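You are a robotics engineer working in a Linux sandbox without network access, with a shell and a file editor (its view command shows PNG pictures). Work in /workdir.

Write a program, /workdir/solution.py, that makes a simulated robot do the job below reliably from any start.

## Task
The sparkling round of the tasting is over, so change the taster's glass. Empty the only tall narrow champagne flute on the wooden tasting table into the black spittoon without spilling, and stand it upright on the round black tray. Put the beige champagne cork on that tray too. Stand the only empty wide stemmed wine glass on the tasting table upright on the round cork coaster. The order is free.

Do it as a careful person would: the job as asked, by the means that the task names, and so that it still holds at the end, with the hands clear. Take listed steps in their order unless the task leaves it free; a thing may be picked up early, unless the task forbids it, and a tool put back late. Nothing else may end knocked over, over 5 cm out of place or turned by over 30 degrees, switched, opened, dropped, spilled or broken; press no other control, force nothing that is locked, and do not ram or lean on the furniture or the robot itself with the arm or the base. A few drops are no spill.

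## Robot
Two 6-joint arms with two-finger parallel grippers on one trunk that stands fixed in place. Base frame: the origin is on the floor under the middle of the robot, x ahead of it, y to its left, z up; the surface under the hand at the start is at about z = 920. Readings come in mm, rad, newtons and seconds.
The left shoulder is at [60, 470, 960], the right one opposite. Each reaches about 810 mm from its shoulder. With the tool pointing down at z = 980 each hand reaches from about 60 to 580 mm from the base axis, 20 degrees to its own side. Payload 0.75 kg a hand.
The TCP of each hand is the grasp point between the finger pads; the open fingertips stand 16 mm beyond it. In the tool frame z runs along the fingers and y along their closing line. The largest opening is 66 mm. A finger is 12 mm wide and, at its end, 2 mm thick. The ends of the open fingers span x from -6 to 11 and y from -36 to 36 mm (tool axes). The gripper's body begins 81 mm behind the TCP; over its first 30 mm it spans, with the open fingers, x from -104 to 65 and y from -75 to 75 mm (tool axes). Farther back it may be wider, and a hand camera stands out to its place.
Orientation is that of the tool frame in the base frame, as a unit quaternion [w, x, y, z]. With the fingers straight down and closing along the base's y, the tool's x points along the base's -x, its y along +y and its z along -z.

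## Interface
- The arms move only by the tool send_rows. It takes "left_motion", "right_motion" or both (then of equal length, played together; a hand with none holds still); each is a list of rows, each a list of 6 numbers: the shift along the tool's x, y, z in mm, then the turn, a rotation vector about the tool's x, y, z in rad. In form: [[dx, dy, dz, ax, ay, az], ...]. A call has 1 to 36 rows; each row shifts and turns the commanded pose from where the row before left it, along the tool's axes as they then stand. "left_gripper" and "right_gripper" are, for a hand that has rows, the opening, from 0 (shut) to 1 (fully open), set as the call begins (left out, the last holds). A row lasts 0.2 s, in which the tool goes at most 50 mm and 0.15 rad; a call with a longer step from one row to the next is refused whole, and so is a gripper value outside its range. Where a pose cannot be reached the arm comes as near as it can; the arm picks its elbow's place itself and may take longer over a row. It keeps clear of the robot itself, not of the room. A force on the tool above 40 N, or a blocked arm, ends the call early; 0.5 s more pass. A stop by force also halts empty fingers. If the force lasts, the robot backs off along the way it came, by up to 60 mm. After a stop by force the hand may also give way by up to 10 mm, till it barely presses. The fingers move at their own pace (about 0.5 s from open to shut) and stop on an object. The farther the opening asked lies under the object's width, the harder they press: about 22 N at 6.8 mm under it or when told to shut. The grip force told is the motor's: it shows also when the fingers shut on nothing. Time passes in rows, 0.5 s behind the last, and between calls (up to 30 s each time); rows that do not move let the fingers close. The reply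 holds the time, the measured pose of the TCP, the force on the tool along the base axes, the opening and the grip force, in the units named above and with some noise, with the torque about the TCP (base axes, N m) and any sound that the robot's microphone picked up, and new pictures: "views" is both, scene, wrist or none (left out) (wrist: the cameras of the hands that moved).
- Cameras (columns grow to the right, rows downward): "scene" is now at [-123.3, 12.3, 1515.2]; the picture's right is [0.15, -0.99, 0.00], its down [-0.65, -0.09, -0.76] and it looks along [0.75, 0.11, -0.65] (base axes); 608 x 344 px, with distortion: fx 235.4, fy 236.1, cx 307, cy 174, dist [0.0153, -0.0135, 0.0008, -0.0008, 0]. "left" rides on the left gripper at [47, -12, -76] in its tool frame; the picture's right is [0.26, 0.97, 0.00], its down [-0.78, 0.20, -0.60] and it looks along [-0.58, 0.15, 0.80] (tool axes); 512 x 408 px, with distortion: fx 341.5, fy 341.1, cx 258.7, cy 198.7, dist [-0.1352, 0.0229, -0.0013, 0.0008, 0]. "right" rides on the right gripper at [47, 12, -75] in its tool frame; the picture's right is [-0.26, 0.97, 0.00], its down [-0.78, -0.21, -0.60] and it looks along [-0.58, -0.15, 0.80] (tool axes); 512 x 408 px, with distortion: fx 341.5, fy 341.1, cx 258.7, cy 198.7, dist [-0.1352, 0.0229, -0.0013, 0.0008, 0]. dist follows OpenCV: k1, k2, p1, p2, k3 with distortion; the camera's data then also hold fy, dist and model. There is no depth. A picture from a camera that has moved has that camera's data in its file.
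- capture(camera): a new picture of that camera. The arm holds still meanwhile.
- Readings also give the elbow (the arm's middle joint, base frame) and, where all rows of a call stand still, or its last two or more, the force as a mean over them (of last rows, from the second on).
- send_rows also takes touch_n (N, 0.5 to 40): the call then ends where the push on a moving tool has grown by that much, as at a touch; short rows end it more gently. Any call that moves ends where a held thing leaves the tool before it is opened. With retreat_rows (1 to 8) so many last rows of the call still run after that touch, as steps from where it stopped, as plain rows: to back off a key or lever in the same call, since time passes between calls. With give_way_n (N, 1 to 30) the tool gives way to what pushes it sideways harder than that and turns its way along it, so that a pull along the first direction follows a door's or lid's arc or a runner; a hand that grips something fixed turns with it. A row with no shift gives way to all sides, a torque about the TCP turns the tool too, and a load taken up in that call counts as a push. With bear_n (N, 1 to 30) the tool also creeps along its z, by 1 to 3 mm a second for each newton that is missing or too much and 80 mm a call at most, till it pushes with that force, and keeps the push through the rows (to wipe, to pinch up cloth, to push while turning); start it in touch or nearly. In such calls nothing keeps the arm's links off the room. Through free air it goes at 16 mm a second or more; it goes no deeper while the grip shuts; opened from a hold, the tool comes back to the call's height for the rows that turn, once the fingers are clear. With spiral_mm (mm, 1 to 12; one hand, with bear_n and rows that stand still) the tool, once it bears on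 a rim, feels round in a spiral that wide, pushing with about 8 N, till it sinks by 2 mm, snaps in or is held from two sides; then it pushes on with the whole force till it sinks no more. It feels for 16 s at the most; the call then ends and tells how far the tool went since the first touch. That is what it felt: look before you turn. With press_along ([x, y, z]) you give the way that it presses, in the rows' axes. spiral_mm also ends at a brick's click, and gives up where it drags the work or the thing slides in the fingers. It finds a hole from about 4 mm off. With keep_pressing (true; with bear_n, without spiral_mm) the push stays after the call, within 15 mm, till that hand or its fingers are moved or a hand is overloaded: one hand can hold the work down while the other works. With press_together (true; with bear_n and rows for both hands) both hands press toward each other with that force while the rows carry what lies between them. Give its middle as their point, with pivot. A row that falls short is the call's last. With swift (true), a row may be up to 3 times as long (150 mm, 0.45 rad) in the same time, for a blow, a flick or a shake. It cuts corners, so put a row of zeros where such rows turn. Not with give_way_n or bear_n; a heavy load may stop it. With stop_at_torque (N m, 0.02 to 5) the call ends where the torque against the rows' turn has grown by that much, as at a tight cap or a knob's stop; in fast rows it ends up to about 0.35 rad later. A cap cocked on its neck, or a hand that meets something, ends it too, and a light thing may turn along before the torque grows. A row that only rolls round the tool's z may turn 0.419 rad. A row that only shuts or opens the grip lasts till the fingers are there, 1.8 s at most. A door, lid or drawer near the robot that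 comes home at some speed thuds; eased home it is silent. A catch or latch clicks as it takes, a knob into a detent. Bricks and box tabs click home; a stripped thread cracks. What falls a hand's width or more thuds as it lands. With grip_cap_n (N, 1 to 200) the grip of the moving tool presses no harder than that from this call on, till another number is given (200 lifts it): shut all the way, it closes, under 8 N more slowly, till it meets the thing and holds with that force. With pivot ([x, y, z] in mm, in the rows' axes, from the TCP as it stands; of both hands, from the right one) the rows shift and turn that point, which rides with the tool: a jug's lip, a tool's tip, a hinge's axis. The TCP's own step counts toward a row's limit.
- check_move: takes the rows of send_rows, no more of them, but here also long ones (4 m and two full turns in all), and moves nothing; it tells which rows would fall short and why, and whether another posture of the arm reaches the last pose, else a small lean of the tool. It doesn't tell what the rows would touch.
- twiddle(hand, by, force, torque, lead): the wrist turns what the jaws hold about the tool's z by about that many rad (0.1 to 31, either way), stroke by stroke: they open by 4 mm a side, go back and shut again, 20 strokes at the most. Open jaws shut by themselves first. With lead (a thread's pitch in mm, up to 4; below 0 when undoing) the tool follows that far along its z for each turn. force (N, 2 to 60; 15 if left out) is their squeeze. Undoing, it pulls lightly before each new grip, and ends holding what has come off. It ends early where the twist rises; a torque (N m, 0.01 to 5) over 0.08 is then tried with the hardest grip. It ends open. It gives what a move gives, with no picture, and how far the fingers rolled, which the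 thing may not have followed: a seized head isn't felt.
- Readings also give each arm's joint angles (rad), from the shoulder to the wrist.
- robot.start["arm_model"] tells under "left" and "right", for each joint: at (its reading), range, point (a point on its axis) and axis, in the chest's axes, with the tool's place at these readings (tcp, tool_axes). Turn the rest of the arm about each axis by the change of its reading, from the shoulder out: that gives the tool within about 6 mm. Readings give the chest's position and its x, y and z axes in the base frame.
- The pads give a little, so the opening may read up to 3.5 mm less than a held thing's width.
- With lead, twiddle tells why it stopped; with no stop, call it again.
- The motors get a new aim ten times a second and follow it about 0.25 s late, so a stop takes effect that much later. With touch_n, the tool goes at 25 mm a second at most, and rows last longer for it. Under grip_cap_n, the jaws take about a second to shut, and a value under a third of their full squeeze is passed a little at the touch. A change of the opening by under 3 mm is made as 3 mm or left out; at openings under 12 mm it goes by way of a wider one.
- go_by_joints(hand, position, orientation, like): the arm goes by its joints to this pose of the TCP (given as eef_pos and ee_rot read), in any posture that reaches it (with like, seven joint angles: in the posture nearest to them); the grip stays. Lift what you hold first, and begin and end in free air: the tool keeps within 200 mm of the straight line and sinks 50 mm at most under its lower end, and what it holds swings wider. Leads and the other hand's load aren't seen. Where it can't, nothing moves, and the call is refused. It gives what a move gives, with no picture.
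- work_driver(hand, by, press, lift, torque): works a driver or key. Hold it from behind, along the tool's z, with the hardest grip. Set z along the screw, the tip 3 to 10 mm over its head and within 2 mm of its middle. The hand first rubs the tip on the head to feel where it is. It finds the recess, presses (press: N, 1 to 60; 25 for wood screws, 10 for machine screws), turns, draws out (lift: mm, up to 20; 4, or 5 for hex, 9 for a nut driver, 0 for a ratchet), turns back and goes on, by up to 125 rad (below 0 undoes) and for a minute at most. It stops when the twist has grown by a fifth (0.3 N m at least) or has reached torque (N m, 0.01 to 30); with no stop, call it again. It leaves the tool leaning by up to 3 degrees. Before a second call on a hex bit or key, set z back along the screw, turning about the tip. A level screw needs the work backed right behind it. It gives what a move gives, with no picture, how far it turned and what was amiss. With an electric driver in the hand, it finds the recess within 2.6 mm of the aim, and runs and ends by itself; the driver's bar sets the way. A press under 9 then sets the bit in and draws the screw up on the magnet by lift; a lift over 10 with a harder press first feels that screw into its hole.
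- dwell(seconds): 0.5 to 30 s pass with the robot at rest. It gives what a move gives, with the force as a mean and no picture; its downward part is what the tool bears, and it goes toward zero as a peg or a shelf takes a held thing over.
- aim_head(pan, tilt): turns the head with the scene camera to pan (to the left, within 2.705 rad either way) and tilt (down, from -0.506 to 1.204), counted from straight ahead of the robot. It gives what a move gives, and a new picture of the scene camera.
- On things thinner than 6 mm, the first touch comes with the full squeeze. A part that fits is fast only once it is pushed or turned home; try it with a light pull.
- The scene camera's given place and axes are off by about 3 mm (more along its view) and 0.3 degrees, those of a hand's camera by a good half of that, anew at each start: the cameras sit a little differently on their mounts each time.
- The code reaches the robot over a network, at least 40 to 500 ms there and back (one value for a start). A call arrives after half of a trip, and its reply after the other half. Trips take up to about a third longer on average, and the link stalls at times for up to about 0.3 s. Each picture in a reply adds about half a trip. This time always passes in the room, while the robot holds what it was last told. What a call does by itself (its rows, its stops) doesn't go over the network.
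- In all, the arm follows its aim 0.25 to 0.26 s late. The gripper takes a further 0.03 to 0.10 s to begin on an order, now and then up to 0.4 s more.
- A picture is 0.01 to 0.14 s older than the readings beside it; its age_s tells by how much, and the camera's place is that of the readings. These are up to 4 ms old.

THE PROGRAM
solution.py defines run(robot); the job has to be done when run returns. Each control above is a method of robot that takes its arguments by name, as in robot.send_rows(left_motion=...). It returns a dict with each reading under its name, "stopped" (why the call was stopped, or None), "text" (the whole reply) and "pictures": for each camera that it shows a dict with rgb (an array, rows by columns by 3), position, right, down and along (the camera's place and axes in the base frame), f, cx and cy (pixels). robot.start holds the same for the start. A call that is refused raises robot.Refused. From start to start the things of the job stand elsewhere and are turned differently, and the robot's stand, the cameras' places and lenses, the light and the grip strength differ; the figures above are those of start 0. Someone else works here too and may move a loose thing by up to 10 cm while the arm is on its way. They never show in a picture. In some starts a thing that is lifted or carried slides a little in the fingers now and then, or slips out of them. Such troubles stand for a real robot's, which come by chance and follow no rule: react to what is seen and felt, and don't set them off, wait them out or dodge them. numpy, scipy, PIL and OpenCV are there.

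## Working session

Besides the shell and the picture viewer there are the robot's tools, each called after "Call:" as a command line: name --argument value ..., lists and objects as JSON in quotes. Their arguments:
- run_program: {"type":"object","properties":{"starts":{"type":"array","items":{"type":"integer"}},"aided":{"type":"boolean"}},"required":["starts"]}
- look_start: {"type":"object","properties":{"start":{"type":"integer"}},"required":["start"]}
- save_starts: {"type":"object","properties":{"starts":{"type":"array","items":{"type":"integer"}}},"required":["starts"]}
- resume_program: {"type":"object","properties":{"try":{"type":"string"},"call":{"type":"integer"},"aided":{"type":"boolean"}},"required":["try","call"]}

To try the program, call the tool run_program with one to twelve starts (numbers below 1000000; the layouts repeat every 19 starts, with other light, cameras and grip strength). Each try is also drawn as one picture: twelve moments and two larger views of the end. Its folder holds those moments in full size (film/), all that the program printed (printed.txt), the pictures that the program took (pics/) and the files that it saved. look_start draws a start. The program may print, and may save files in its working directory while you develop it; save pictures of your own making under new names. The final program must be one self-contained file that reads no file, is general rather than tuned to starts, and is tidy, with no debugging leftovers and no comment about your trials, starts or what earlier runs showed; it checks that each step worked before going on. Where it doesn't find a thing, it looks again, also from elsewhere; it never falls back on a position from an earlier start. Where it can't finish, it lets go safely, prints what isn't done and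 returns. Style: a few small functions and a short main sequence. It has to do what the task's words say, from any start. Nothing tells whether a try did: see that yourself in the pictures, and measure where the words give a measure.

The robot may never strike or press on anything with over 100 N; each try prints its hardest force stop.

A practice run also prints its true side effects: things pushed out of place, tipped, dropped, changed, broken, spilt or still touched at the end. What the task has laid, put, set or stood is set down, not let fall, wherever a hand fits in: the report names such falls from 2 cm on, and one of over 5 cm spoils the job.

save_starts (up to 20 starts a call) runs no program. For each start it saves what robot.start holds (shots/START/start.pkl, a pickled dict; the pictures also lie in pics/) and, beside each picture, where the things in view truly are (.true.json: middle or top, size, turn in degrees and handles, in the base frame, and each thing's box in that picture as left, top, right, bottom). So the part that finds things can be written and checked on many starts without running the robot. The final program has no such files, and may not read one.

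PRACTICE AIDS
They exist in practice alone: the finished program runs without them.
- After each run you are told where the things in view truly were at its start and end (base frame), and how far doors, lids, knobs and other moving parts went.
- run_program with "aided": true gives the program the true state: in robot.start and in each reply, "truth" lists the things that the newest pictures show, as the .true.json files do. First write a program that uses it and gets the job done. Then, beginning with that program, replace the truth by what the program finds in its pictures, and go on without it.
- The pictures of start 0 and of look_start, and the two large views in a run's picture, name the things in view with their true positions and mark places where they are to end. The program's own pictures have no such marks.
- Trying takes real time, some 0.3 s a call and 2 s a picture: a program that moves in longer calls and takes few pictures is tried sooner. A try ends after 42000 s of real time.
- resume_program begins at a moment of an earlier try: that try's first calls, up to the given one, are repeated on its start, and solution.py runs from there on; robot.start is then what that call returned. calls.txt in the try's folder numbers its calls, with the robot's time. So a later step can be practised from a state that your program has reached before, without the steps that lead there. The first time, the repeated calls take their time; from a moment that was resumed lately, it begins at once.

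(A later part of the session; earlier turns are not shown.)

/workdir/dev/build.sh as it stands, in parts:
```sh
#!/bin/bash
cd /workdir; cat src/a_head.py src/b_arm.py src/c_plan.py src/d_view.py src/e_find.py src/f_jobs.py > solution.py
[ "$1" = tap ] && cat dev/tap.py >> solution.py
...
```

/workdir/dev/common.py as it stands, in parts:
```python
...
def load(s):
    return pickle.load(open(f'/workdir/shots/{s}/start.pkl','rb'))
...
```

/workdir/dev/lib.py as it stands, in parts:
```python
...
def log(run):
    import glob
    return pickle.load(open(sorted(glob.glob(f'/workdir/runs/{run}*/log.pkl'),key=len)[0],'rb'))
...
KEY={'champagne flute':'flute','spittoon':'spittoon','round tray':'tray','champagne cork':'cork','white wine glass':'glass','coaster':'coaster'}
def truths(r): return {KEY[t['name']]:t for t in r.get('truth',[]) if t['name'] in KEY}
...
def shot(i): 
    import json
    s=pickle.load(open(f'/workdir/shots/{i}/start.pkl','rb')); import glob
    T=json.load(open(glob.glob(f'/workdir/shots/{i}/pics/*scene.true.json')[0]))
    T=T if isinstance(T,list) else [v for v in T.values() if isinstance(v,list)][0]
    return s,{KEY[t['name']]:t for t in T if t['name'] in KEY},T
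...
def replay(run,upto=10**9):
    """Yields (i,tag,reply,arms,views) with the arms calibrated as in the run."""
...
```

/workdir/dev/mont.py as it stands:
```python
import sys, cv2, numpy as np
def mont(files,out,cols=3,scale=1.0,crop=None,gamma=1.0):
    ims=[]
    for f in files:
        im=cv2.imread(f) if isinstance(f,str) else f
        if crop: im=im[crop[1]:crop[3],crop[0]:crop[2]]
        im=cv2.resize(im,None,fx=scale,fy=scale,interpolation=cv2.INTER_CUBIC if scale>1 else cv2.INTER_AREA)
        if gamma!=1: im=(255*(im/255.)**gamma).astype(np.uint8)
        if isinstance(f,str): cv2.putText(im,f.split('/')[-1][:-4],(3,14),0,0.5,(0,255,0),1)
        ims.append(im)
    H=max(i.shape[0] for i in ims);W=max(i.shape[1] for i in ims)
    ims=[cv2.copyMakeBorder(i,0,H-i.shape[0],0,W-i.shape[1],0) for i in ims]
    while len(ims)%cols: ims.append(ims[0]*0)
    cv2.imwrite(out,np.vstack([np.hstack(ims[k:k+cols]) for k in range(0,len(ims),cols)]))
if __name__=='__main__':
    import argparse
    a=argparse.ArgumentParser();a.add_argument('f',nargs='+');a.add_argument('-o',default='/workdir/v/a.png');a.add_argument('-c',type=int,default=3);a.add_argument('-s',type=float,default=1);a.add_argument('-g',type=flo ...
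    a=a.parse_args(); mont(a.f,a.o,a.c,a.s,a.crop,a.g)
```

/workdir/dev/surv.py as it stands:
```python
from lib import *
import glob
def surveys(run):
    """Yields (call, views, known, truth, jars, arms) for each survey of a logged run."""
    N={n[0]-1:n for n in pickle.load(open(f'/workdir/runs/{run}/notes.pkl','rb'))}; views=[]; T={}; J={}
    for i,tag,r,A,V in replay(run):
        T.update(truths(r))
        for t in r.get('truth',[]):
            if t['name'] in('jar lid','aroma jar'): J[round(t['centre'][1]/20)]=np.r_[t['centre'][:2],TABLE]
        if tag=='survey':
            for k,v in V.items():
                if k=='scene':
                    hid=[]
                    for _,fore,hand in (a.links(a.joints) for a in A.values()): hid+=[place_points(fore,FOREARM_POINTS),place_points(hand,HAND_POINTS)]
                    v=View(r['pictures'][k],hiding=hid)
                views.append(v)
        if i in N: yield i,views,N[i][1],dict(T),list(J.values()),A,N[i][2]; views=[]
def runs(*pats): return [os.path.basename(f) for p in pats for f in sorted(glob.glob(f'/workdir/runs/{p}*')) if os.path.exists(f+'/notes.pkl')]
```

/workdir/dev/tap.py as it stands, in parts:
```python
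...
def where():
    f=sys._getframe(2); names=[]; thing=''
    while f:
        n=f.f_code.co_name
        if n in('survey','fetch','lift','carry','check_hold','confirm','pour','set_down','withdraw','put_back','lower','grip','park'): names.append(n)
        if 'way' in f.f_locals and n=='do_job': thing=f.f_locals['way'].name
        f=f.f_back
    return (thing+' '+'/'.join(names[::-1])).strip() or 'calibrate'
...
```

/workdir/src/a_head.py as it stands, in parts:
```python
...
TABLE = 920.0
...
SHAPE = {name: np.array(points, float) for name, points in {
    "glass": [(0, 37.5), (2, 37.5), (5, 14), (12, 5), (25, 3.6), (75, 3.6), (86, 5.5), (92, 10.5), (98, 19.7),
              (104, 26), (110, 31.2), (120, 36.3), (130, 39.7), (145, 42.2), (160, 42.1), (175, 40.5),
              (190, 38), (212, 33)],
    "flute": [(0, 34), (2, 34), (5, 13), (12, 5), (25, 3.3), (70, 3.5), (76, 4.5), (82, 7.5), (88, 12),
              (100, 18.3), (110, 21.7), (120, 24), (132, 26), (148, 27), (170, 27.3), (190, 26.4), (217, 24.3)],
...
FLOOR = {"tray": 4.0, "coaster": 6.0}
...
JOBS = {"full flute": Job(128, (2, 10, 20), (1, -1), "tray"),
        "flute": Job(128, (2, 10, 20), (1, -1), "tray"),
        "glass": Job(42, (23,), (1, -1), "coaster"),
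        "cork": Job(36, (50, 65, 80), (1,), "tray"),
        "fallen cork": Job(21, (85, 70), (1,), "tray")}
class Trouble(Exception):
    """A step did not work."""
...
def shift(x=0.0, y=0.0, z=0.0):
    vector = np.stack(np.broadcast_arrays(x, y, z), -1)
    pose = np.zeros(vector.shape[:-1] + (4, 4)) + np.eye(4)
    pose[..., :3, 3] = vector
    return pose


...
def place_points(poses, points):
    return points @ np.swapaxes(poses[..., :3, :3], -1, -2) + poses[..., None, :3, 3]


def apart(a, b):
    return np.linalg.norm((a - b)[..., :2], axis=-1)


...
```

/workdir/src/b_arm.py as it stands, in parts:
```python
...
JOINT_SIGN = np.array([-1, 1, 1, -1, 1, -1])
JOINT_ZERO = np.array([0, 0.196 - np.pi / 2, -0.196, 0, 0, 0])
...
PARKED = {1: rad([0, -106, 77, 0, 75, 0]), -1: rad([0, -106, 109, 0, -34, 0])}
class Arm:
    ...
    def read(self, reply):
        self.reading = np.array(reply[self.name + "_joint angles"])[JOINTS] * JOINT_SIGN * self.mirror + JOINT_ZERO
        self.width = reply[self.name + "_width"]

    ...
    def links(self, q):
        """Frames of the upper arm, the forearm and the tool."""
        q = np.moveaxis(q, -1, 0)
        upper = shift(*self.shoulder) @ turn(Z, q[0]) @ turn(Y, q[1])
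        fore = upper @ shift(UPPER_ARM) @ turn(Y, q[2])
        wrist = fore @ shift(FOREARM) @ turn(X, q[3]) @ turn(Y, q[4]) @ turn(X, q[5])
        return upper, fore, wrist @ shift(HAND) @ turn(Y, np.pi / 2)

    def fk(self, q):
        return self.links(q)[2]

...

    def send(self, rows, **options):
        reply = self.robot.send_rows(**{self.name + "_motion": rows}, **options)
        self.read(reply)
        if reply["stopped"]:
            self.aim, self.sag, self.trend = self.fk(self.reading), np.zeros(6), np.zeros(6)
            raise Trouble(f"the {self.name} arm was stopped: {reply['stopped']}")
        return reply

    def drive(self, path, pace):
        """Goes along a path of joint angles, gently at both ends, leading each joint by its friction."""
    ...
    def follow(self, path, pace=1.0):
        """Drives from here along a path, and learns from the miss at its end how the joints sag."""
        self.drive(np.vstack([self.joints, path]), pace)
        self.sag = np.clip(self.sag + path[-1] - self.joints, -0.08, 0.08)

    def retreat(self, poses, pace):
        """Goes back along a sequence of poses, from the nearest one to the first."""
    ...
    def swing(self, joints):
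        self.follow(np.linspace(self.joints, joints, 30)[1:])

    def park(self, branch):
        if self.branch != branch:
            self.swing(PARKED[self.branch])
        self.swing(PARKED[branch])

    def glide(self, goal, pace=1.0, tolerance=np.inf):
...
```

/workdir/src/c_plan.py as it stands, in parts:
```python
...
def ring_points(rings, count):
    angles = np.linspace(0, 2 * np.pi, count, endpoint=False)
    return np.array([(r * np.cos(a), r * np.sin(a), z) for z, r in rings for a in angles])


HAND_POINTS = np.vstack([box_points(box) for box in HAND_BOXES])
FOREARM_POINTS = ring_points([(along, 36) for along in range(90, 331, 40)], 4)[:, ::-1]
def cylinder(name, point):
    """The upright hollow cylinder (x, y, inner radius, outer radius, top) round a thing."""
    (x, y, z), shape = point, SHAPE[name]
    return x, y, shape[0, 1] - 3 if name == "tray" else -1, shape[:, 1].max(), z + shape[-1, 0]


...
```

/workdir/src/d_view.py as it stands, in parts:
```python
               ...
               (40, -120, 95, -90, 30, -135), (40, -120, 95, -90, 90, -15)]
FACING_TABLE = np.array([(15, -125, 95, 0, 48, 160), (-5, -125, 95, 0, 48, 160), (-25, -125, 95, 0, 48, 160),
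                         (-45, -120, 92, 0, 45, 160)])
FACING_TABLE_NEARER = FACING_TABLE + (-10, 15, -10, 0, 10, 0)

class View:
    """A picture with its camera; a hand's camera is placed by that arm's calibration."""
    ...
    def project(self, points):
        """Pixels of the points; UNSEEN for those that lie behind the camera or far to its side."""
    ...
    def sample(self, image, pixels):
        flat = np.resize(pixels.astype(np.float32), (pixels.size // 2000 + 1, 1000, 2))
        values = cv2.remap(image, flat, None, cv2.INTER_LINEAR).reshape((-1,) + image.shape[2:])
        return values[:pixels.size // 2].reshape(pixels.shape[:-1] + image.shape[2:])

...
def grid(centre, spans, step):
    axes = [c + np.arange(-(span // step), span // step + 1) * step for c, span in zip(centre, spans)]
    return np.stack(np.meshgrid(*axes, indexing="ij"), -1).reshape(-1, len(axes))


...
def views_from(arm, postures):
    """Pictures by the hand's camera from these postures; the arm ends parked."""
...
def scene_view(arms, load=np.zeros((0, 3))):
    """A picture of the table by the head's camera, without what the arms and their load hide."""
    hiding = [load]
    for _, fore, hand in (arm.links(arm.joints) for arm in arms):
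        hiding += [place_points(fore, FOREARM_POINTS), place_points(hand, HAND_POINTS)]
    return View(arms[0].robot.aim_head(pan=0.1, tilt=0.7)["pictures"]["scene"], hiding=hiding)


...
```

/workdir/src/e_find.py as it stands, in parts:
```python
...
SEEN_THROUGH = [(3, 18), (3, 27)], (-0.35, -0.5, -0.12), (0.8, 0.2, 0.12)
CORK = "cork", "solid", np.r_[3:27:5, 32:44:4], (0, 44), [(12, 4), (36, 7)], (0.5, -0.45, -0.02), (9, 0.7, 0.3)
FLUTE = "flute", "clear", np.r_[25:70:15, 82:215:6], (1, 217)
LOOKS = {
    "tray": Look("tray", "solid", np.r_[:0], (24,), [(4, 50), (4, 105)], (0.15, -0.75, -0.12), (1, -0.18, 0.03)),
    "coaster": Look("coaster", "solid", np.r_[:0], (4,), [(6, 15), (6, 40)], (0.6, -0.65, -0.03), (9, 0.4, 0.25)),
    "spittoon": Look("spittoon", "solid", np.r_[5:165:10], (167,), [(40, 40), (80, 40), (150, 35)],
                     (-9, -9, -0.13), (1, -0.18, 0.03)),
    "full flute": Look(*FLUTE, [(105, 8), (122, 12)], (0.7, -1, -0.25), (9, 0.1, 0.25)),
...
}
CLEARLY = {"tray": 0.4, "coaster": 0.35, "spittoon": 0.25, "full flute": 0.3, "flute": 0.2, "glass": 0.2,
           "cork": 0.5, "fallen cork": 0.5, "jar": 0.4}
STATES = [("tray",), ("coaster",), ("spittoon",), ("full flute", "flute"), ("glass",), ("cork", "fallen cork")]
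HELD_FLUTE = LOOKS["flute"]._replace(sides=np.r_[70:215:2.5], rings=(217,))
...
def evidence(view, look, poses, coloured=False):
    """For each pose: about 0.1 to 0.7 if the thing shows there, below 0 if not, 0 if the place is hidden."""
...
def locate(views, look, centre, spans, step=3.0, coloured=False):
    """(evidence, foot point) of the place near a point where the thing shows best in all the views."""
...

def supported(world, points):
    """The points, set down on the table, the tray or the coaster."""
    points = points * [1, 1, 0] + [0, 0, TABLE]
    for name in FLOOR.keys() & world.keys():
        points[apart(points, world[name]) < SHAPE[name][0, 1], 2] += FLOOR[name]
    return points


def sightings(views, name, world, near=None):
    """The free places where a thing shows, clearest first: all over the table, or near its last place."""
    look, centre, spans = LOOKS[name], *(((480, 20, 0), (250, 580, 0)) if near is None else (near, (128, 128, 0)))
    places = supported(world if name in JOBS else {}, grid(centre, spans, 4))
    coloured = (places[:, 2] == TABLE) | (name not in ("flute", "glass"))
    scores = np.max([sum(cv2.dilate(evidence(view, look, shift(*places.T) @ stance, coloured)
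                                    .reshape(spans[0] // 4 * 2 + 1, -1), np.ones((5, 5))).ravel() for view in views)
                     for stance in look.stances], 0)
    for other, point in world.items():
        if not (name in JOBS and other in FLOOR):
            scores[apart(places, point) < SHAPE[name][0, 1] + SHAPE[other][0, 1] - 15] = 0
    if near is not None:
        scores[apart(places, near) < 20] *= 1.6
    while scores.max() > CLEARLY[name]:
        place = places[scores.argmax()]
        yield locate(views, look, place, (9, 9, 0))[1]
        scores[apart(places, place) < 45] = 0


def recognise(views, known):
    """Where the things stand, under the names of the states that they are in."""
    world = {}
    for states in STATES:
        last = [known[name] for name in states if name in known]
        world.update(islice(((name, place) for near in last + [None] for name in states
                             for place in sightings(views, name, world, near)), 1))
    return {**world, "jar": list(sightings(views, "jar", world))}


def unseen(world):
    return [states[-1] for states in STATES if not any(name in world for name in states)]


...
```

View /workdir/v/a.png

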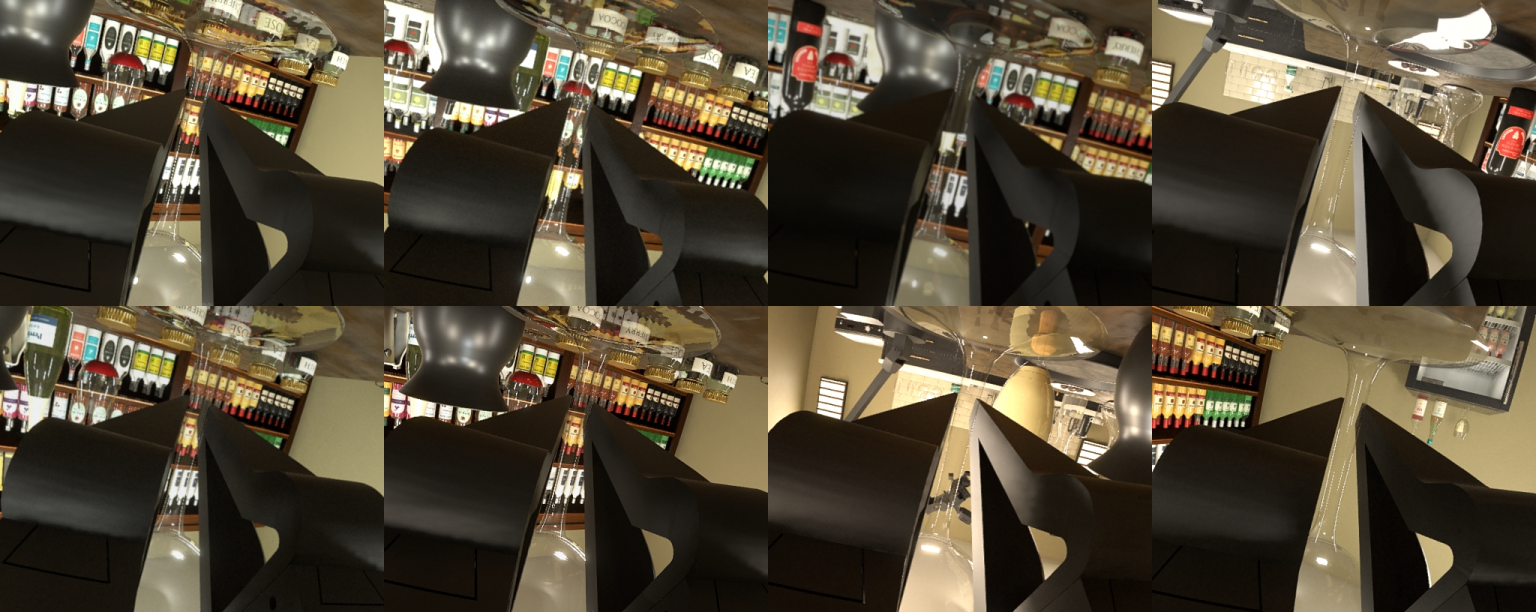

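```bash
cd /workdir && rm -rf src_old && cp -r src src_old && python3 - <<'E'
import re
def sub(f,a,b):
    s=open(f).read(); assert s.count(a)==1,(f,a,s.count(a)); open(f,'w').write(s.replace(a,b))
f='src/b_arm.py'
sub(f,'''        self.drive(np.vstack([self.joints, path]), pace)
        self.sag =''','''        self.drive(np.vstack([self.joints, path]), pace)
        if np.abs(path[-1] - self.joints).max() > 0.3:
            self.halt("it is not in the posture asked for")
        self.sag =''')
sub(f,'''    def send(self, rows, **options):
        reply = self.robot.send_rows(**{self.name + "_motion": rows}, **options)
        self.read(reply)
        if reply["stopped"]:
            self.aim, self.sag, self.trend = self.fk(self.reading), np.zeros(6), np.zeros(6)
            raise Trouble(f"the {self.name} arm was stopped: {reply['stopped']}")
        return reply
''','''    def halt(self, reason):
        self.aim, self.sag, self.trend = self.fk(self.reading), np.zeros(6), np.zeros(6)
        raise Trouble(f"the {self.name} arm stopped: {reason}")

    def note(self, reply):
        self.read(reply)
        if reply["stopped"]:
            self.halt(reply["stopped"])
        return reply

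    def send(self, rows, **options):
        return self.note(self.robot.send_rows(**{self.name + "_motion": rows}, **options))
''')
sub(f,'''        if self.branch != branch:
            self.swing(PARKED[self.branch])
        self.swing(PARKED[branch])
''','''        """Goes to the resting posture high over the table, with the wrist bent to the given side."""
        self.swing(PARKED[self.branch])
        if self.branch != branch:
            self.aim = self.fk(PARKED[branch])
            readings = np.insert((PARKED[branch] - JOINT_ZERO) * JOINT_SIGN * self.mirror, 2, 0)
            self.note(self.robot.go_by_joints(
                hand=self.name, position=self.aim[:3, 3].tolist(), like=readings.tolist(),
                orientation=np.roll(Rotation.from_matrix(self.aim[:3, :3]).as_quat(), 1).tolist()))
''')
f='src/d_view.py'
sub(f,'''FACING_TABLE = np.array([(15, -125, 95, 0, 48, 160), (-5, -125, 95, 0, 48, 160), (-25, -125, 95, 0, 48, 160),
                         (-45, -120, 92, 0, 45, 160)])
FACING_TABLE_NEARER = FACING_TABLE + (-10, 15, -10, 0, 10, 0)''','''FACING_TABLE = np.array([(10, -125, 95, 0, 48, 160), (-15, -125, 95, 0, 48, 160), (-42, -120, 92, 0, 45, 160),
                         (-30, -120, 92, 0, 65, 160), (5, -120, 92, 0, 68, 160)])
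FACING_TABLE_NEARER = FACING_TABLE + (-12, 13, -10, 0, 4, 0)''')
s=open('src/e_find.py').read()
s=s[:s.index('\n\n\n\ndef supported')]+'''

def supported(world, points):
    """The points, set down on the table, the tray or the coaster."""
    points = points * [1, 1, 0] + [0, 0, TABLE]
    for name in FLOOR.keys() & world.keys():
        points[apart(points, world[name]) < SHAPE[name][0, 1], 2] += FLOOR[name]
    return points


def evidence_map(views, name, world):
    """Places all over the table and the evidence for a thing there, none where another thing stands."""
    look, depth = LOOKS[name], 212 if name in JOBS else 280
    places = supported(world if name in JOBS else {}, grid((220 + depth, 0, 0), (depth, 600, 0), 4))
    coloured = (places[:, 2] == TABLE) | (name not in ("flute", "glass"))
    scores = np.max([sum(cv2.dilate(evidence(view, look, shift(*places.T) @ stance, coloured)
                                    .reshape(depth // 2 + 1, -1), np.ones((5, 5))).ravel() for view in views)
                     for stance in look.stances], 0)
    for other in world.keys() - {"jar", "coaster" if name == "glass" else None}:
        _, _, inner, outer, _ = cylinder(other, world[other])
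        distance, foot = apart(places, world[other]), SHAPE[name][0, 1] - 8
        scores[(distance > inner - foot) & (distance < outer + foot)] = -1
    return places, scores


def sightings(views, name, world, last=None):
    """(clearness, point) of the places where a thing shows, clearest first; its last place is favoured."""
    places, scores = evidence_map(views, name, world)
    if last is not None:
        scores[(apart(places, last) < 16) & (scores >= 0)] += 0.2
    while scores.max() > CLEARLY[name]:
        place = places[scores.argmax()]
        yield scores.max() / CLEARLY[name], locate(views, LOOKS[name], place, (9, 9, 0))[1]
        scores[apart(places, place) < 45] = 0


def unseen(world):
    return sorted({look.shape for look in LOOKS.values()} - {LOOKS[name].shape for name in world})


def recognise(views, known):
    """Where the things stand, under the names of the states that they are in."""
    world = {}
    for names in SEARCHES:
        found = [(*sighting, name) for name in names if LOOKS[name].shape in unseen(world)
                 for sighting in islice(sightings(views, name, world, known.get(name)), 1)]
        if found:
            _, point, name = max(found, key=lambda sighting: sighting[0])
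            world[name] = point
    return {**world, "jar": [point for _, point in sightings(views, "jar", world)]}


def survey(arms, known):
    """Looks over the table with all cameras, and again from elsewhere if a thing isn't found."""
    views = []
    for postures in (FACING_TABLE, FACING_TABLE_NEARER):
        views += [view for arm in arms for view in views_from(arm, postures)] + [scene_view(arms)]
        world = recognise(views, known)
        if not unseen(world):
            break
    return world, views


def seen_by(arm, views, world):
    """The places as one arm's own camera tells them, which shares the errors of that arm's hand."""
    own, places = [view for view in views if view.arm is arm], {}
    for name in world.keys() - {"jar"}:
        score, point = locate(own, LOOKS[name], world[name], (12, 12, 0))
        places[name] = point if score > CLEARLY[name] else world[name]
    return places
'''
s=s.replace('''CLEARLY = {"tray": 0.4, "coaster": 0.35, "spittoon": 0.25, "full flute": 0.3, "flute": 0.2, "glass": 0.2,
           "cork": 0.5, "fallen cork": 0.5, "jar": 0.4}
STATES = [("tray",), ("coaster",), ("spittoon",), ("full flute", "flute"), ("glass",), ("cork", "fallen cork")]''','''CLEARLY = {"tray": 0.35, "coaster": 0.3, "spittoon": 0.12, "full flute": 0.3, "flute": 0.2, "glass": 0.12,
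           "cork": 0.2, "fallen cork": 0.28, "jar": 0.3}
SEARCHES = [["tray"], ["coaster"], ["spittoon"], ["full flute"], ["glass"], ["flute"], ["cork", "fallen cork"]]''')
open('src/e_find.py','w').write(s)
E
cat > dev/margins.py <<'E'
from surv import *
np.set_printoptions(precision=0,suppress=True,linewidth=200)
first=sys.argv[1]=='first'
for run in runs(*sys.argv[2:]):
  for n,(i,views,known,T,J,A,W) in enumerate(surveys(run)):
    if first and n: break
    if n>4: break
    t0=time.time(); w={}; out=f'{run[9:]}/{i}'
    full='full flute' in W
    for name in('tray','coaster','spittoon','full flute','glass','flute','cork','fallen cork','jar'):
        if name=='flute' and full: continue
        pl,s=evidence_map(views,name,{k:v for k,v in w.items() if k!=name.split()[-1]})
        if name=='jar':
            r=np.min([apart(pl,j) for j in J],0); out+=' |jar '+','.join(f'{s[apart(pl,j)<14].max()*100:.0f}' for j in J if (apart(pl,j)<14).any())+f'/{s[r>40].max()*100:.0f}'; continue
        t=foot(T[name.split()[-1]]); r=apart(pl,t)
        k=np.where(r>40,s,-9).argmax()
        out+=f' |{name[:3]} {s[r<14].max()*100:.0f}/{s[k]*100:.0f}'+(f'{pl[k][:2]}' if s[k]>CLEARLY[name] else '')
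        if name!='fallen cork' and (name!='full flute' or full): w[name]=t
    print(out,f'{time.time()-t0:.0f}s',flush=True)
E
cd dev; (python3 margins.py all 017 018_start1 018_start2 > /tmp/m1.txt 2>&1 &  python3 margins.py all 018_start3 018_start4 018_start9 > /tmp/m2.txt 2>&1; wait); cat /tmp/m1.txt /tmp/m2.txt
```

```text
0/43 |tra 260/52[ 504. -148.] |coa 216/-4 |spi 150/3 |ful 105/-0 |gla 38/6 |cor 78/4 |fal 49/66[220.  84.] |jar 41,68,48,69/-10 15s
0/116 |tra 253/44[ 484. -152.] |coa 218/-4 |spi 147/3 |ful -28/3 |gla 37/5 |flu 29/17 |cor 92/4 |fal 50/73[220.  52.] |jar 43,69,38,61/-10 18s
0/173 |tra 274/48[ 464. -140.] |coa 207/-4 |spi 167/4 |ful -29/10 |gla 45/6 |flu 28/18 |cor 94/4 |fal 49/72[220.  52.] |jar 40,66,40,82/-10 17s
0/228 |tra 347/62[ 504. -148.] |coa 206/-3 |spi 165/11 |ful -28/7 |gla 49/6 |flu 32/19 |cor 127/5 |fal 36/71[220.  48.] |jar 40,62,37,88/-6 17s
102/43 |tra 300/47[ 544. -104.] |coa 231/-2 |spi 145/23[ 444. -132.] |ful 101/-1 |gla 51/7 |cor 89/11 |fal 23/155[220. -12.] |jar 68,31,73,30,61/-10 14s
102/112 |tra 303/54[ 544. -104.] |coa 234/3 |spi 152/23[ 444. -136.] |ful -27/-1 |gla 48/7 |flu 28/8 |cor 91/12 |fal 22/153[220.   4.] |jar 63,33,72,38,70/-10 17s
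102/165 |tra 292/52[ 544. -104.] |coa 213/2 |spi 153/21[ 444. -140.] |ful -24/-1 |gla 40/7 |flu 32/16 |cor 80/11 |fal 19/155[220.   8.] |jar 62,40,71,42,76/-10 17s
102/223 |tra 300/51[ 544. -104.] |coa 211/4 |spi 157/23[ 444. -128.] |ful -26/0 |gla 39/5 |flu 35/13 |cor 99/11 |fal 32/153[220.  24.] |jar 59,38,69,43,91/-10 17s
108/43 |tra 228/40[ 436. -224.] |coa 258/-10 |spi 171/-0 |ful 102/0 |gla 47/6 |cor 71/13 |fal 14/145[220.  80.] |jar 41,61,66,61,99/-10 14s
108/107 |tra 223/58[ 520. -224.] |coa 260/-10 |spi 174/-0 |ful 104/-0 |gla 45/6 |cor 104/15 |fal 48/149[220.  72.] |jar 43,50,68,51,99/-10 14s
108/180 |tra 216/51[ 532. -220.] |coa 321/-10 |spi 173/1 |ful -36/-0 |gla 49/-0 |flu 44/7 |cor 85/13 |fal 47/150[220.  -8.] |jar 50,60,65,66,95/-10 16s
108/238 |tra 215/45[ 532. -220.] |coa 314/-10 |spi 177/4 |ful -36/-0 |gla 55/6 |flu 46/15 |cor 87/14 |fal 51/150[220. -48.] |jar 46,53,71,67,99/-10 18s
1/43 |tra 358/94[ 564. -148.] |coa 249/-6 |spi 153/24[ 480. -124.] |ful 105/2 |gla 42/6 |cor 106/5 |fal 51/64[220.  24.] |jar 45,72,48,67/-5 16s
1/110 |tra 368/86[ 564. -148.] |coa 249/-4 |spi 155/24[ 480. -124.] |ful -26/4 |gla 57/5 |flu 36/19 |cor 107/6 |fal 47/64[220.  52.] |jar 48,72,49,61/-5 19s
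1/164 |tra 361/88[ 560. -148.] |coa 232/-4 |spi 170/24[ 476. -124.] |ful -31/1 |gla 63/7 |flu 38/17 |cor 107/5 |fal 39/65[220.  56.] |jar 47,72,40,76/-5 18s
1/225 |tra 369/82[ 560. -148.] |coa 224/-4 |spi 172/26[ 480. -124.] |ful -30/3 |gla 69/4 |flu 37/17 |cor 113/5 |fal 28/63[220.  52.] |jar 49,67,42,75/-5 19s
10/62 |tra 632/130[ 440. -108.] |coa 398/24 |spi 300/36[ 392. -108.] |ful 197/-10 |gla 41/12 |cor 214/-9 |fal 20/244[220.   8.] |jar 126,109,158,49/-10 32s
15/43 |tra 337/73[ 496. -152.] |coa 219/-3 |spi 153/18[ 444. -136.] |ful 100/14 |gla 25/6 |cor 126/6 |fal 51/64[220.  44.] |jar 40,62,52,-17/9 15s
15/113 |tra 319/70[ 492. -148.] |coa 243/-4 |spi 152/17[ 444. -140.] |ful -43/1 |gla 24/5 |flu 32/14 |cor 126/6 |fal 51/66[220.  44.] |jar 39,60,44,-18/1 18s
15/166 |tra 327/68[ 492. -148.] |coa 212/-3 |spi 153/16[ 444. -136.] |ful -43/0 |gla 34/5 |flu 33/15 |cor 129/6 |fal 53/64[220.  52.] |jar 42,73,39,40/6 18s
15/222 |tra 357/79[ 484. -116.] |coa 216/-5 |spi 156/12 |ful -43/1 |gla 34/11 |flu 34/16 |cor 123/6 |fal 35/67[220.  52.] |jar 40,66,39,39/0 18s
17/43 |tra 316/53[432. -84.] |coa 202/20 |spi 151/11 |ful 86/-0 |gla 36/6 |cor 71/3 |fal 8/47[224.  24.] |jar 68,40,73/4 15s
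17/110 |tra 340/58[436. -88.] |coa 201/26 |spi 160/8 |ful -32/-0 |gla 44/9 |flu 26/13 |cor 71/6 |fal 12/48[224.  32.] |jar 59,44,84/7 16s
17/168 |tra 349/62[436. -88.] |coa 191/20 |spi 159/13[384. -64.] |ful -29/-0 |gla 45/5 |flu 24/12 |cor 122/6 |fal 37/47[220.  88.] |jar 62,39,79/-10 17s
17/220 |tra 347/61[432. -84.] |coa 169/19 |spi 163/14[384. -68.] |ful -27/-2 |gla 38/4 |flu 22/9 |cor 122/5 |fal 32/44[220.  88.] |jar 65,40,96/-10 18s
2/43 |tra 367/97[364. -48.] |coa 184/-4 |spi 158/5 |ful 96/0 |gla 37/8 |cor 73/9 |fal 23/82[220. -12.] |jar 49,36,2,33/-2 15s
2/102 |tra 361/94[364. -48.] |coa 199/-8 |spi 157/6 |ful 95/0 |gla 34/6 |cor 134/10 |fal 39/83[220.  -8.] |jar 43,37,8,34/-9 15s
2/173 |tra 353/89[364. -48.] |coa 195/-8 |spi 167/9 |ful -41/1 |gla 34/6 |flu 15/13 |cor 129/11 |fal 41/81[220.  -8.] |jar 51,40,13,28/-9 17s
2/203 |tra 361/92[364. -48.] |coa 202/-9 |spi 168/6 |ful -39/1 |gla 35/6 |flu 16/14 |cor 120/11 |fal 41/82[ 220. -108.] |jar 48,35,15,29/-9 18s
2/236 |tra 360/87[364. -48.] |coa 192/-6 |spi 173/6 |ful -41/0 |gla 35/6 |flu 18/14 |cor 118/10 |fal 39/81[ 220. -112.] |jar 51,33,22,34/-9 18s
3/43 |tra 158/21 |coa 238/1 |spi 123/5 |ful 99/0 |gla 43/10 |cor 60/12 |fal 29/150[220. -52.] |jar 44,77,66,88,54/-9 15s
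3/100 |tra 155/24 |coa 213/10 |spi 140/7 |ful 91/-1 |gla 51/8 |cor 66/13 |fal 26/150[220. -52.] |jar 49,73,66,103,98/-10 16s
3/160 |tra 155/20 |coa 217/-3 |spi 156/4 |ful 94/1 |gla 52/10 |cor 99/11 |fal 35/150[220. -96.] |jar 47,79,73,106,98/-9 14s
3/235 |tra 152/17 |coa 231/5 |spi 181/1 |ful -41/-0 |gla 55/10 |flu 38/19 |cor 78/9 |fal 19/153[220. -96.] |jar 57,83,68,99,100/-10 18s
4/43 |tra 351/80[ 492. -112.] |coa 138/17 |spi 134/18[ 436. -104.] |ful 84/-0 |gla 51/10 |cor 91/9 |fal 33/88[220. 120.] |jar 61,42,69,35/-2 15s
4/111 |tra 294/50[ 492. -112.] |coa 138/18 |spi 135/14[660. 212.] |ful -40/-2 |gla 49/11 |flu 24/8 |cor 88/8 |fal 40/84[220. 112.] |jar 59,42,78,32/-4 18s
4/168 |tra 326/60[ 496. -116.] |coa 138/22 |spi 147/15[660. 212.] |ful -39/-2 |gla 30/9 |flu 23/8 |cor 94/8 |fal 37/98[220. 104.] |jar 56,41,81,38/-5 18s
4/227 |tra 349/62[ 496. -116.] |coa 131/19 |spi 149/17[ 432. -100.] |ful -41/0 |gla 28/10 |flu 27/7 |cor 124/9 |fal 37/89[220. 112.] |jar 53,43,76,33/-4 18s
4/280 |tra 351/62[ 492. -112.] |coa 119/21 |spi 144/15[ 436. -104.] |ful -42/-0 |gla 28/10 |flu 28/8 |cor 124/9 |fal 40/90[220.  40.] |jar 51,42,82,32/-3 17s
9/43 |tra 108/22 |coa 308/-5 |spi 132/22[236. 548.] |ful 88/9 |gla 33/15[248. 472.] |cor 28/10 |fal 14/91[220. -76.] |jar 98,102/73 15s
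9/73 |tra 111/21 |coa 304/-5 |spi 127/20[240. 548.] |ful 89/10 |gla 34/13[292. 552.] |cor 26/9 |fal 15/89[220. -76.] |jar 96,110,52,74,60/1 16s
9/104 |tra 107/20 |coa 303/-5 |spi 130/20[224. 548.] |ful 92/11 |gla 31/15[280. 552.] |cor 28/8 |fal 15/91[220. -72.] |jar 94,104,50,72,67/2 15s
9/136 |tra 108/20 |coa 309/-3 |spi 128/21[228. 548.] |ful 91/7 |gla 34/15[288. 552.] |cor 28/9 |fal 15/91[220. -80.] |jar 97,111,62,74,57/1 15s
9/174 |tra 110/22 |coa 310/-2 |spi 122/11 |ful 89/11 |gla 35/14[248. 472.] |cor 27/7 |fal 15/89[220. -60.] |jar 88,104,54,72,61/2 15s
```

```bash
cd /workdir/dev && cat > t1.py <<'E'
from lib import *
ims=[]
for i in list(range(19))+[21,25,28,30,33]:
    s,T,all_=shot(i); v=View(s['pictures']['scene'])
    P=grid((510,0,TABLE),(390,750,0),3); im=v.sample(v.rgb,v.project(P)).reshape(261,501,3)[::-1,::-1,::-1].copy()
    im=(255*(im/255.)**.7).astype(np.uint8)
    for x in(244,644,780): im[(900-x)//3,::6]=(0,255,0)
    cv2.putText(im,str(i),(3,14),0,.5,(0,255,255)); ims.append(im)
mont(ims,'/workdir/v/a.png',4,0.8)
E
python3 t1.py
```

```text
(no output)
```

View /workdir/v/a.png

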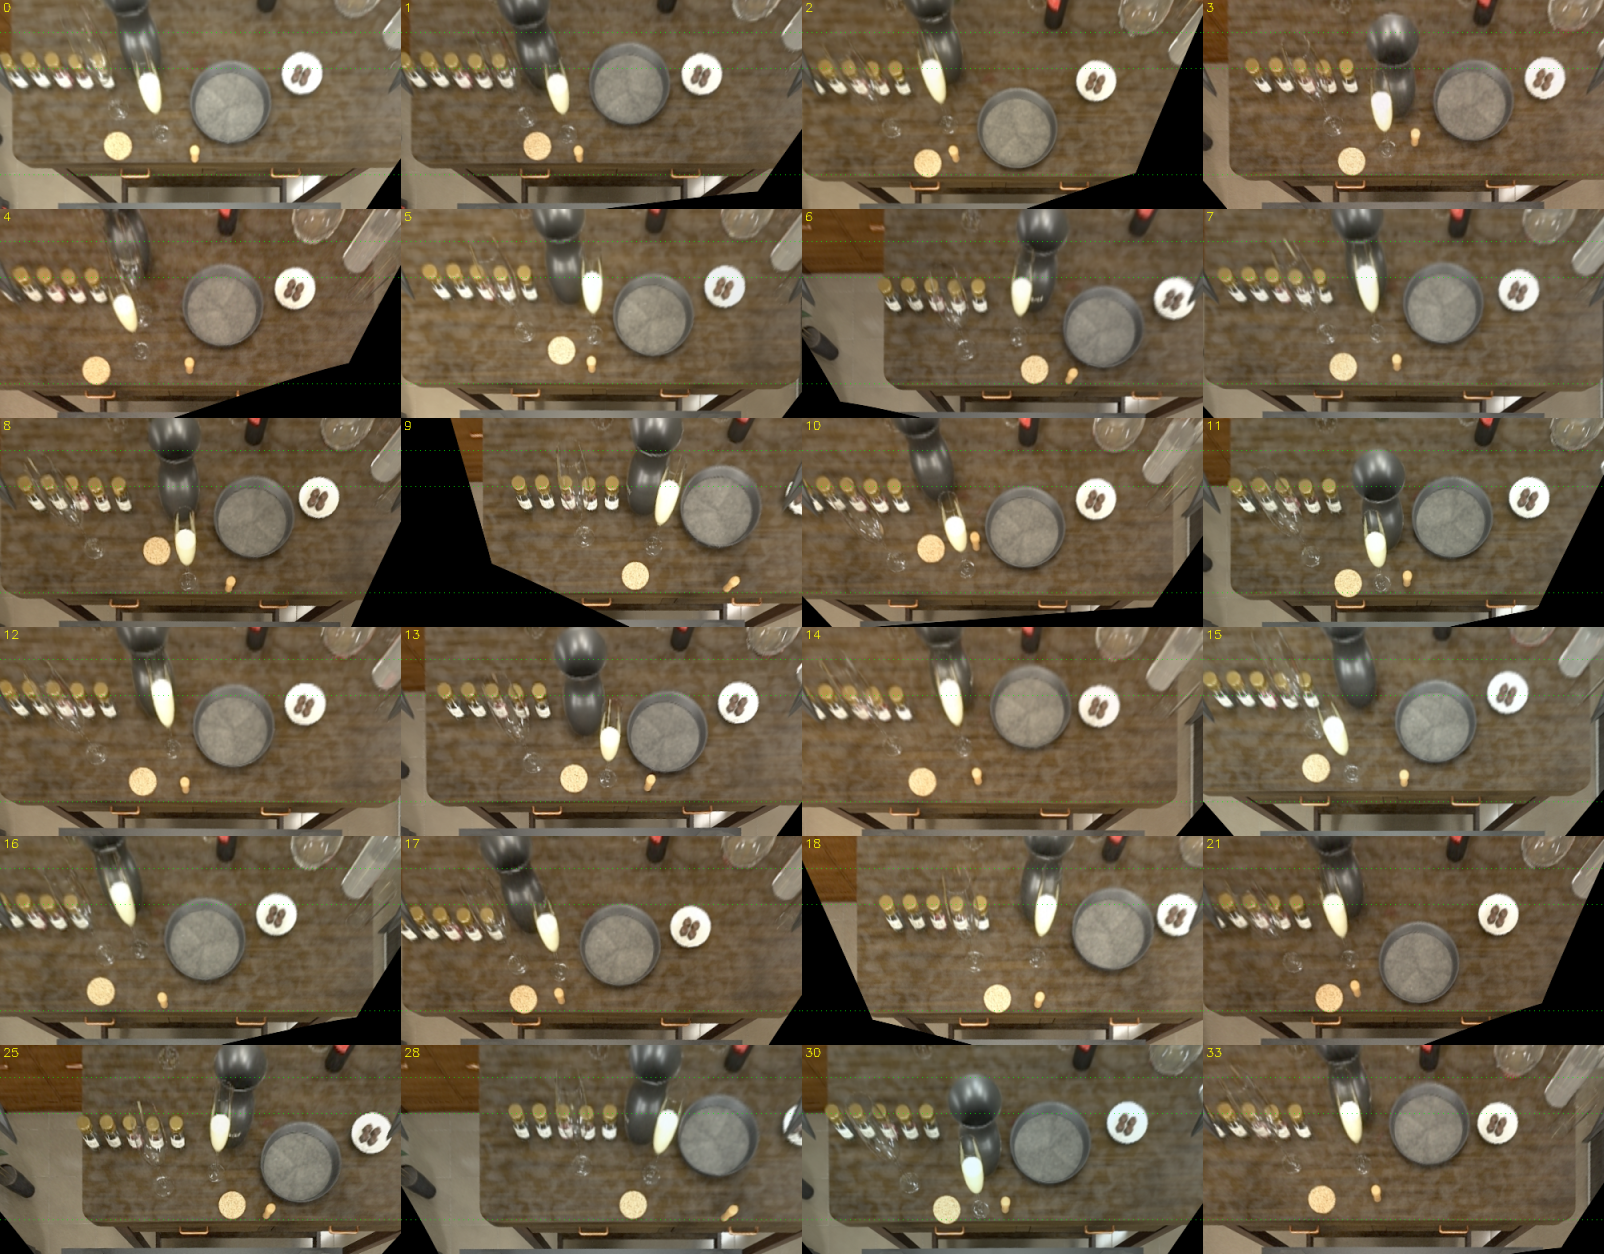

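```bash
cd /workdir/dev && cat > t1.py <<'E'
from surv import *
np.set_printoptions(precision=2,suppress=True,linewidth=200)
for run in runs('017','018'):
  for n,(i,views,known,T,J,A,W) in enumerate(surveys(run)):
    t=foot(T['cork']); look=LOOKS['cork']; C=[];F=[]
    for v in views:
        if v.tones is None: continue
        px=v.project(ring_points(look.body,6)+t); ok=v.sample(v.clear,px)>0; tn=v.sample(v.tones,px)
        ok&=((tn>look.low)&(tn<look.high)).all(-1)
        if ok.sum()>5: C.append(np.median(tn[ok],0))
        px=v.project(grid((215,0,TABLE+15),(15,400,0),5)); ok=v.sample(v.clear,px)>0; tn=v.sample(v.tones,px)
        ok&=((tn>look.low)&(tn<look.high)).all(-1)
        if ok.sum()>25: F.append(np.median(tn[ok],0))
    print(run,'cork',np.min(C,0),np.max(C,0),'floor',*( (np.min(F,0),np.max(F,0)) if F else ()))
    break
E
python3 t1.py
```

```text
017_start0 cork [0.78 0.15 0.1 ] [0.91 0.28 0.15] floor [ 0.52 -0.14 -0.01] [ 0.66 -0.05  0.01]
017_start102 cork [0.77 0.16 0.06] [0.95 0.37 0.11] floor [ 0.57 -0.18 -0.01] [ 0.71 -0.1   0.01]
017_start108 cork [0.86 0.11 0.08] [1.08 0.29 0.11] floor [ 0.53 -0.15 -0.01] [ 0.7  -0.03  0.01]
018_start1 cork [0.82 0.27 0.08] [0.91 0.42 0.13] floor [ 0.54 -0.15 -0.01] [ 0.7  -0.08  0.  ]
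018_start10 cork [0.79 0.27 0.09] [0.93 0.44 0.12] floor [ 0.51 -0.15 -0.  ] [ 0.69 -0.04  0.01]
018_start15 cork [0.69 0.1  0.08] [1.   0.28 0.1 ] floor [ 0.56 -0.17 -0.01] [ 0.71 -0.08  0.  ]
018_start17 cork [0.77 0.28 0.08] [0.93 0.41 0.1 ] floor [ 0.53 -0.13 -0.  ] [ 0.68 -0.06  0.01]
018_start2 cork [0.8  0.01 0.08] [0.99 0.32 0.13] floor [ 0.54 -0.11  0.  ] [ 0.68 -0.04  0.02]
018_start3 cork [ 0.77 -0.19  0.08] [1.13 0.38 0.13] floor [ 0.59 -0.15 -0.01] [0.72 0.11 0.02]
018_start4 cork [0.83 0.21 0.09] [0.94 0.34 0.11] floor [ 0.54 -0.16 -0.  ] [ 0.68 -0.1   0.01]
018_start9 cork [0.9  0.3  0.08] [0.9  0.3  0.08] floor [ 0.59 -0.23 -0.01] [ 0.72 -0.15 -0.  ]
```

```bash
cd /workdir && sed -i 's/(0.5, -0.45, -0.02), (9, 0.7, 0.3)/(0.5, -0.45, 0.04), (9, 0.7, 0.3)/' src/e_find.py && cd dev && cat > t1.py <<'E'
from surv import *
np.set_printoptions(precision=0,suppress=True,linewidth=200)
for run in runs('017','018'):
    N=pickle.load(open(f'/workdir/runs/{run}/notes.pkl','rb')); T={}; out=run[9:]
    for i,tag,r,A,V in replay(run):
        T.update(truths(r))
        if 'confirm' in tag and V:
            W=[n[2] for n in N if n[0]<=i][-1]; thing=tag.split(' carry')[0]
            name='spittoon' if thing=='full flute' else JOBS[thing].target
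            hid=[]
            for _,fore,hand in (a.links(a.joints) for a in A.values()): hid+=[place_points(fore,FOREARM_POINTS),place_points(hand,HAND_POINTS)]
            k=thing.split()[-1]; hid.append(ring_points(SHAPE[k],10)+foot(T[k]))
            v=View(r['pictures']['scene'],hiding=hid)
            pl,s=evidence_map([v],name,{k:foot(T[k]) for k in('tray','coaster','spittoon') if k!=name}); rr=apart(pl,foot(T[name]))
            out+=f" {name[:4]} {s[rr<14].max()*100:.0f}/{s[(rr>30)&(rr<140)].max()*100:.0f}"
    for i,views,known,T,J,A,W in surveys(run):
        out+=' || scene only:'; w={}
        for name in('tray','coaster','spittoon','full flute','glass','cork'):
            pl,s=evidence_map(views[-1:],name,w); t=w[name]=foot(T[name.split()[-1]]); rr=apart(pl,t)
            out+=f" {name[:4]} {s[rr<14].max()*100:.0f}/{s[(rr>30)&(rr<140)].max()*100:.0f}"
        del w['cork']
        for name in('cork','fallen cork'):
            pl,s=evidence_map(views,name,w); rr=apart(pl,t); out+=f" ALL {name[:4]} {s[rr<14].max()*100:.0f}/{s[rr>40].max()*100:.0f}{pl[np.where(rr>40,s,-9).argmax()][:2]}"
        break
    print(out,flush=True)
E
python3 t1.py
```

```text
0 spit 9/6 tray 43/29 coas 0/0 tray 40/20 || scene only: tray 65/39 coas 60/12 spit 30/22 full 19/11 glas -4/-2 cork 20/-3 ALL cork 78/-10[ 220. -600.] ALL fall 49/3[312. -20.]
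102 spit 8/6 tray 36/30 coas 0/0 tray 54/49 || scene only: tray 66/57 coas 59/30 spit 27/23 full 21/17 glas -1/-2 cork 19/-4 ALL cork 89/-10[ 220. -600.] ALL fall 23/-10[ 220. -600.]
108 tray 46/23 tray 52/23 spit 0/0 tray 55/28 coas 0/0 || scene only: tray 64/35 coas 65/9 spit 38/18 full 29/15 glas 2/-2 cork 17/-6 ALL cork 71/-10[ 220. -600.] ALL fall 14/-5[264.  92.]
1 spit 18/15 tray 37/23 coas 48/13 tray 55/29 || scene only: tray 66/38 coas 61/26 spit 34/25 full 18/14 glas 3/2 cork 22/-3 ALL cork 106/-10[ 220. -600.] ALL fall 51/4[300. 116.]
10 spit 12/6 tray 25/13 || scene only: tray 67/31 coas 58/9 spit 30/20 full 24/15 glas 2/-1 cork 18/1 ALL cork 214/-10[ 220. -600.] ALL fall 20/-10[ 220. -600.]
15 spit 10/2 tray 47/23 coas 0/0 tray 46/21 || scene only: tray 65/30 coas 63/19 spit 34/20 full 22/10 glas -1/-1 cork 26/1 ALL cork 126/-7[ 220. -600.] ALL fall 51/-5[ 220. -600.]
17 spit 6/3 tray 38/14 tray 43/17 coas 0/0 || scene only: tray 65/29 coas 60/7 spit 30/11 full 16/11 glas 4/-0 cork 18/-2 ALL cork 71/-10[ 220. -600.] ALL fall 8/10[248. 248.]
2 tray 50/20 spit 13/3 tray 22/11 || scene only: tray 65/29 coas 60/14 spit 16/6 full 20/13 glas -1/-1 cork 19/-3 ALL cork 73/-10[ 220. -600.] ALL fall 23/-0[256. 320.]
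3 coas 47/3 tray 50/24 spit 0/0 tray 55/23 || scene only: tray 65/29 coas 64/7 spit 25/10 full 20/9 glas 1/-2 cork 16/0 ALL cork 56/-10[ 220. -600.] ALL fall 29/1[252. 232.]
4 spit 20/17 tray 40/19 coas 0/0 tray 44/16 coas 0/0 || scene only: tray 65/32 coas 59/9 spit 17/13 full 16/7 glas -2/-1 cork 16/-2 ALL cork 91/-4[236. 376.] ALL fall 33/2[256. 340.]
9 || scene only: tray 62/36 coas 63/19 spit 24/12 full 20/15 glas -0/-1 cork 22/0 ALL cork 28/0[ 220. -600.] ALL fall 14/2[ 276. -500.]
```

```bash
cd /workdir/dev && cat > t1.py <<'E'
from lib import *
import glob
np.set_printoptions(precision=0,suppress=True,linewidth=200)
for f in sorted(glob.glob('/workdir/runs/*/log.pkl')):
    L=pickle.load(open(f,'rb')); T={}; out=[]
    for i,(tag,name,kw,r) in enumerate(L):
        for t in r.get('truth',[]):
            n=KEY.get(t['name'])
            if n is None: continue
            if n in T and n not in tag and np.linalg.norm(np.subtract(t['centre'],T[n][0]))>12 and (n not in T[n][2]): out.append(f"{n} {np.subtract(t['centre'],T[n][0])} between {T[n][1]}:{T[n][2]} and {i}:{tag}")
            T[n]=(t['centre'],i,tag)
    print(f.split('/')[-2],len(L),out[:4] if out else '')
E
python3 t1.py | cut -c1-260; ls ../runs/018_start2; grep -il "moved\|someone" ../runs/*/*.txt | head
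```

```text
calls.txt
film
film.png
log.pkl
notes.pkl
pics
printed.txt
solution.py
../runs/004_start9/printed.txt
../runs/005_start9/printed.txt
../runs/008_start0/printed.txtTraceback (most recent call last):
  File "/workdir/dev/t1.py", line 6, in <module>
    for i,(tag,name,kw,r) in enumerate(L):
          ^^^^^^^^^^^^^^^
ValueError: too many values to unpack (expected 4)
```

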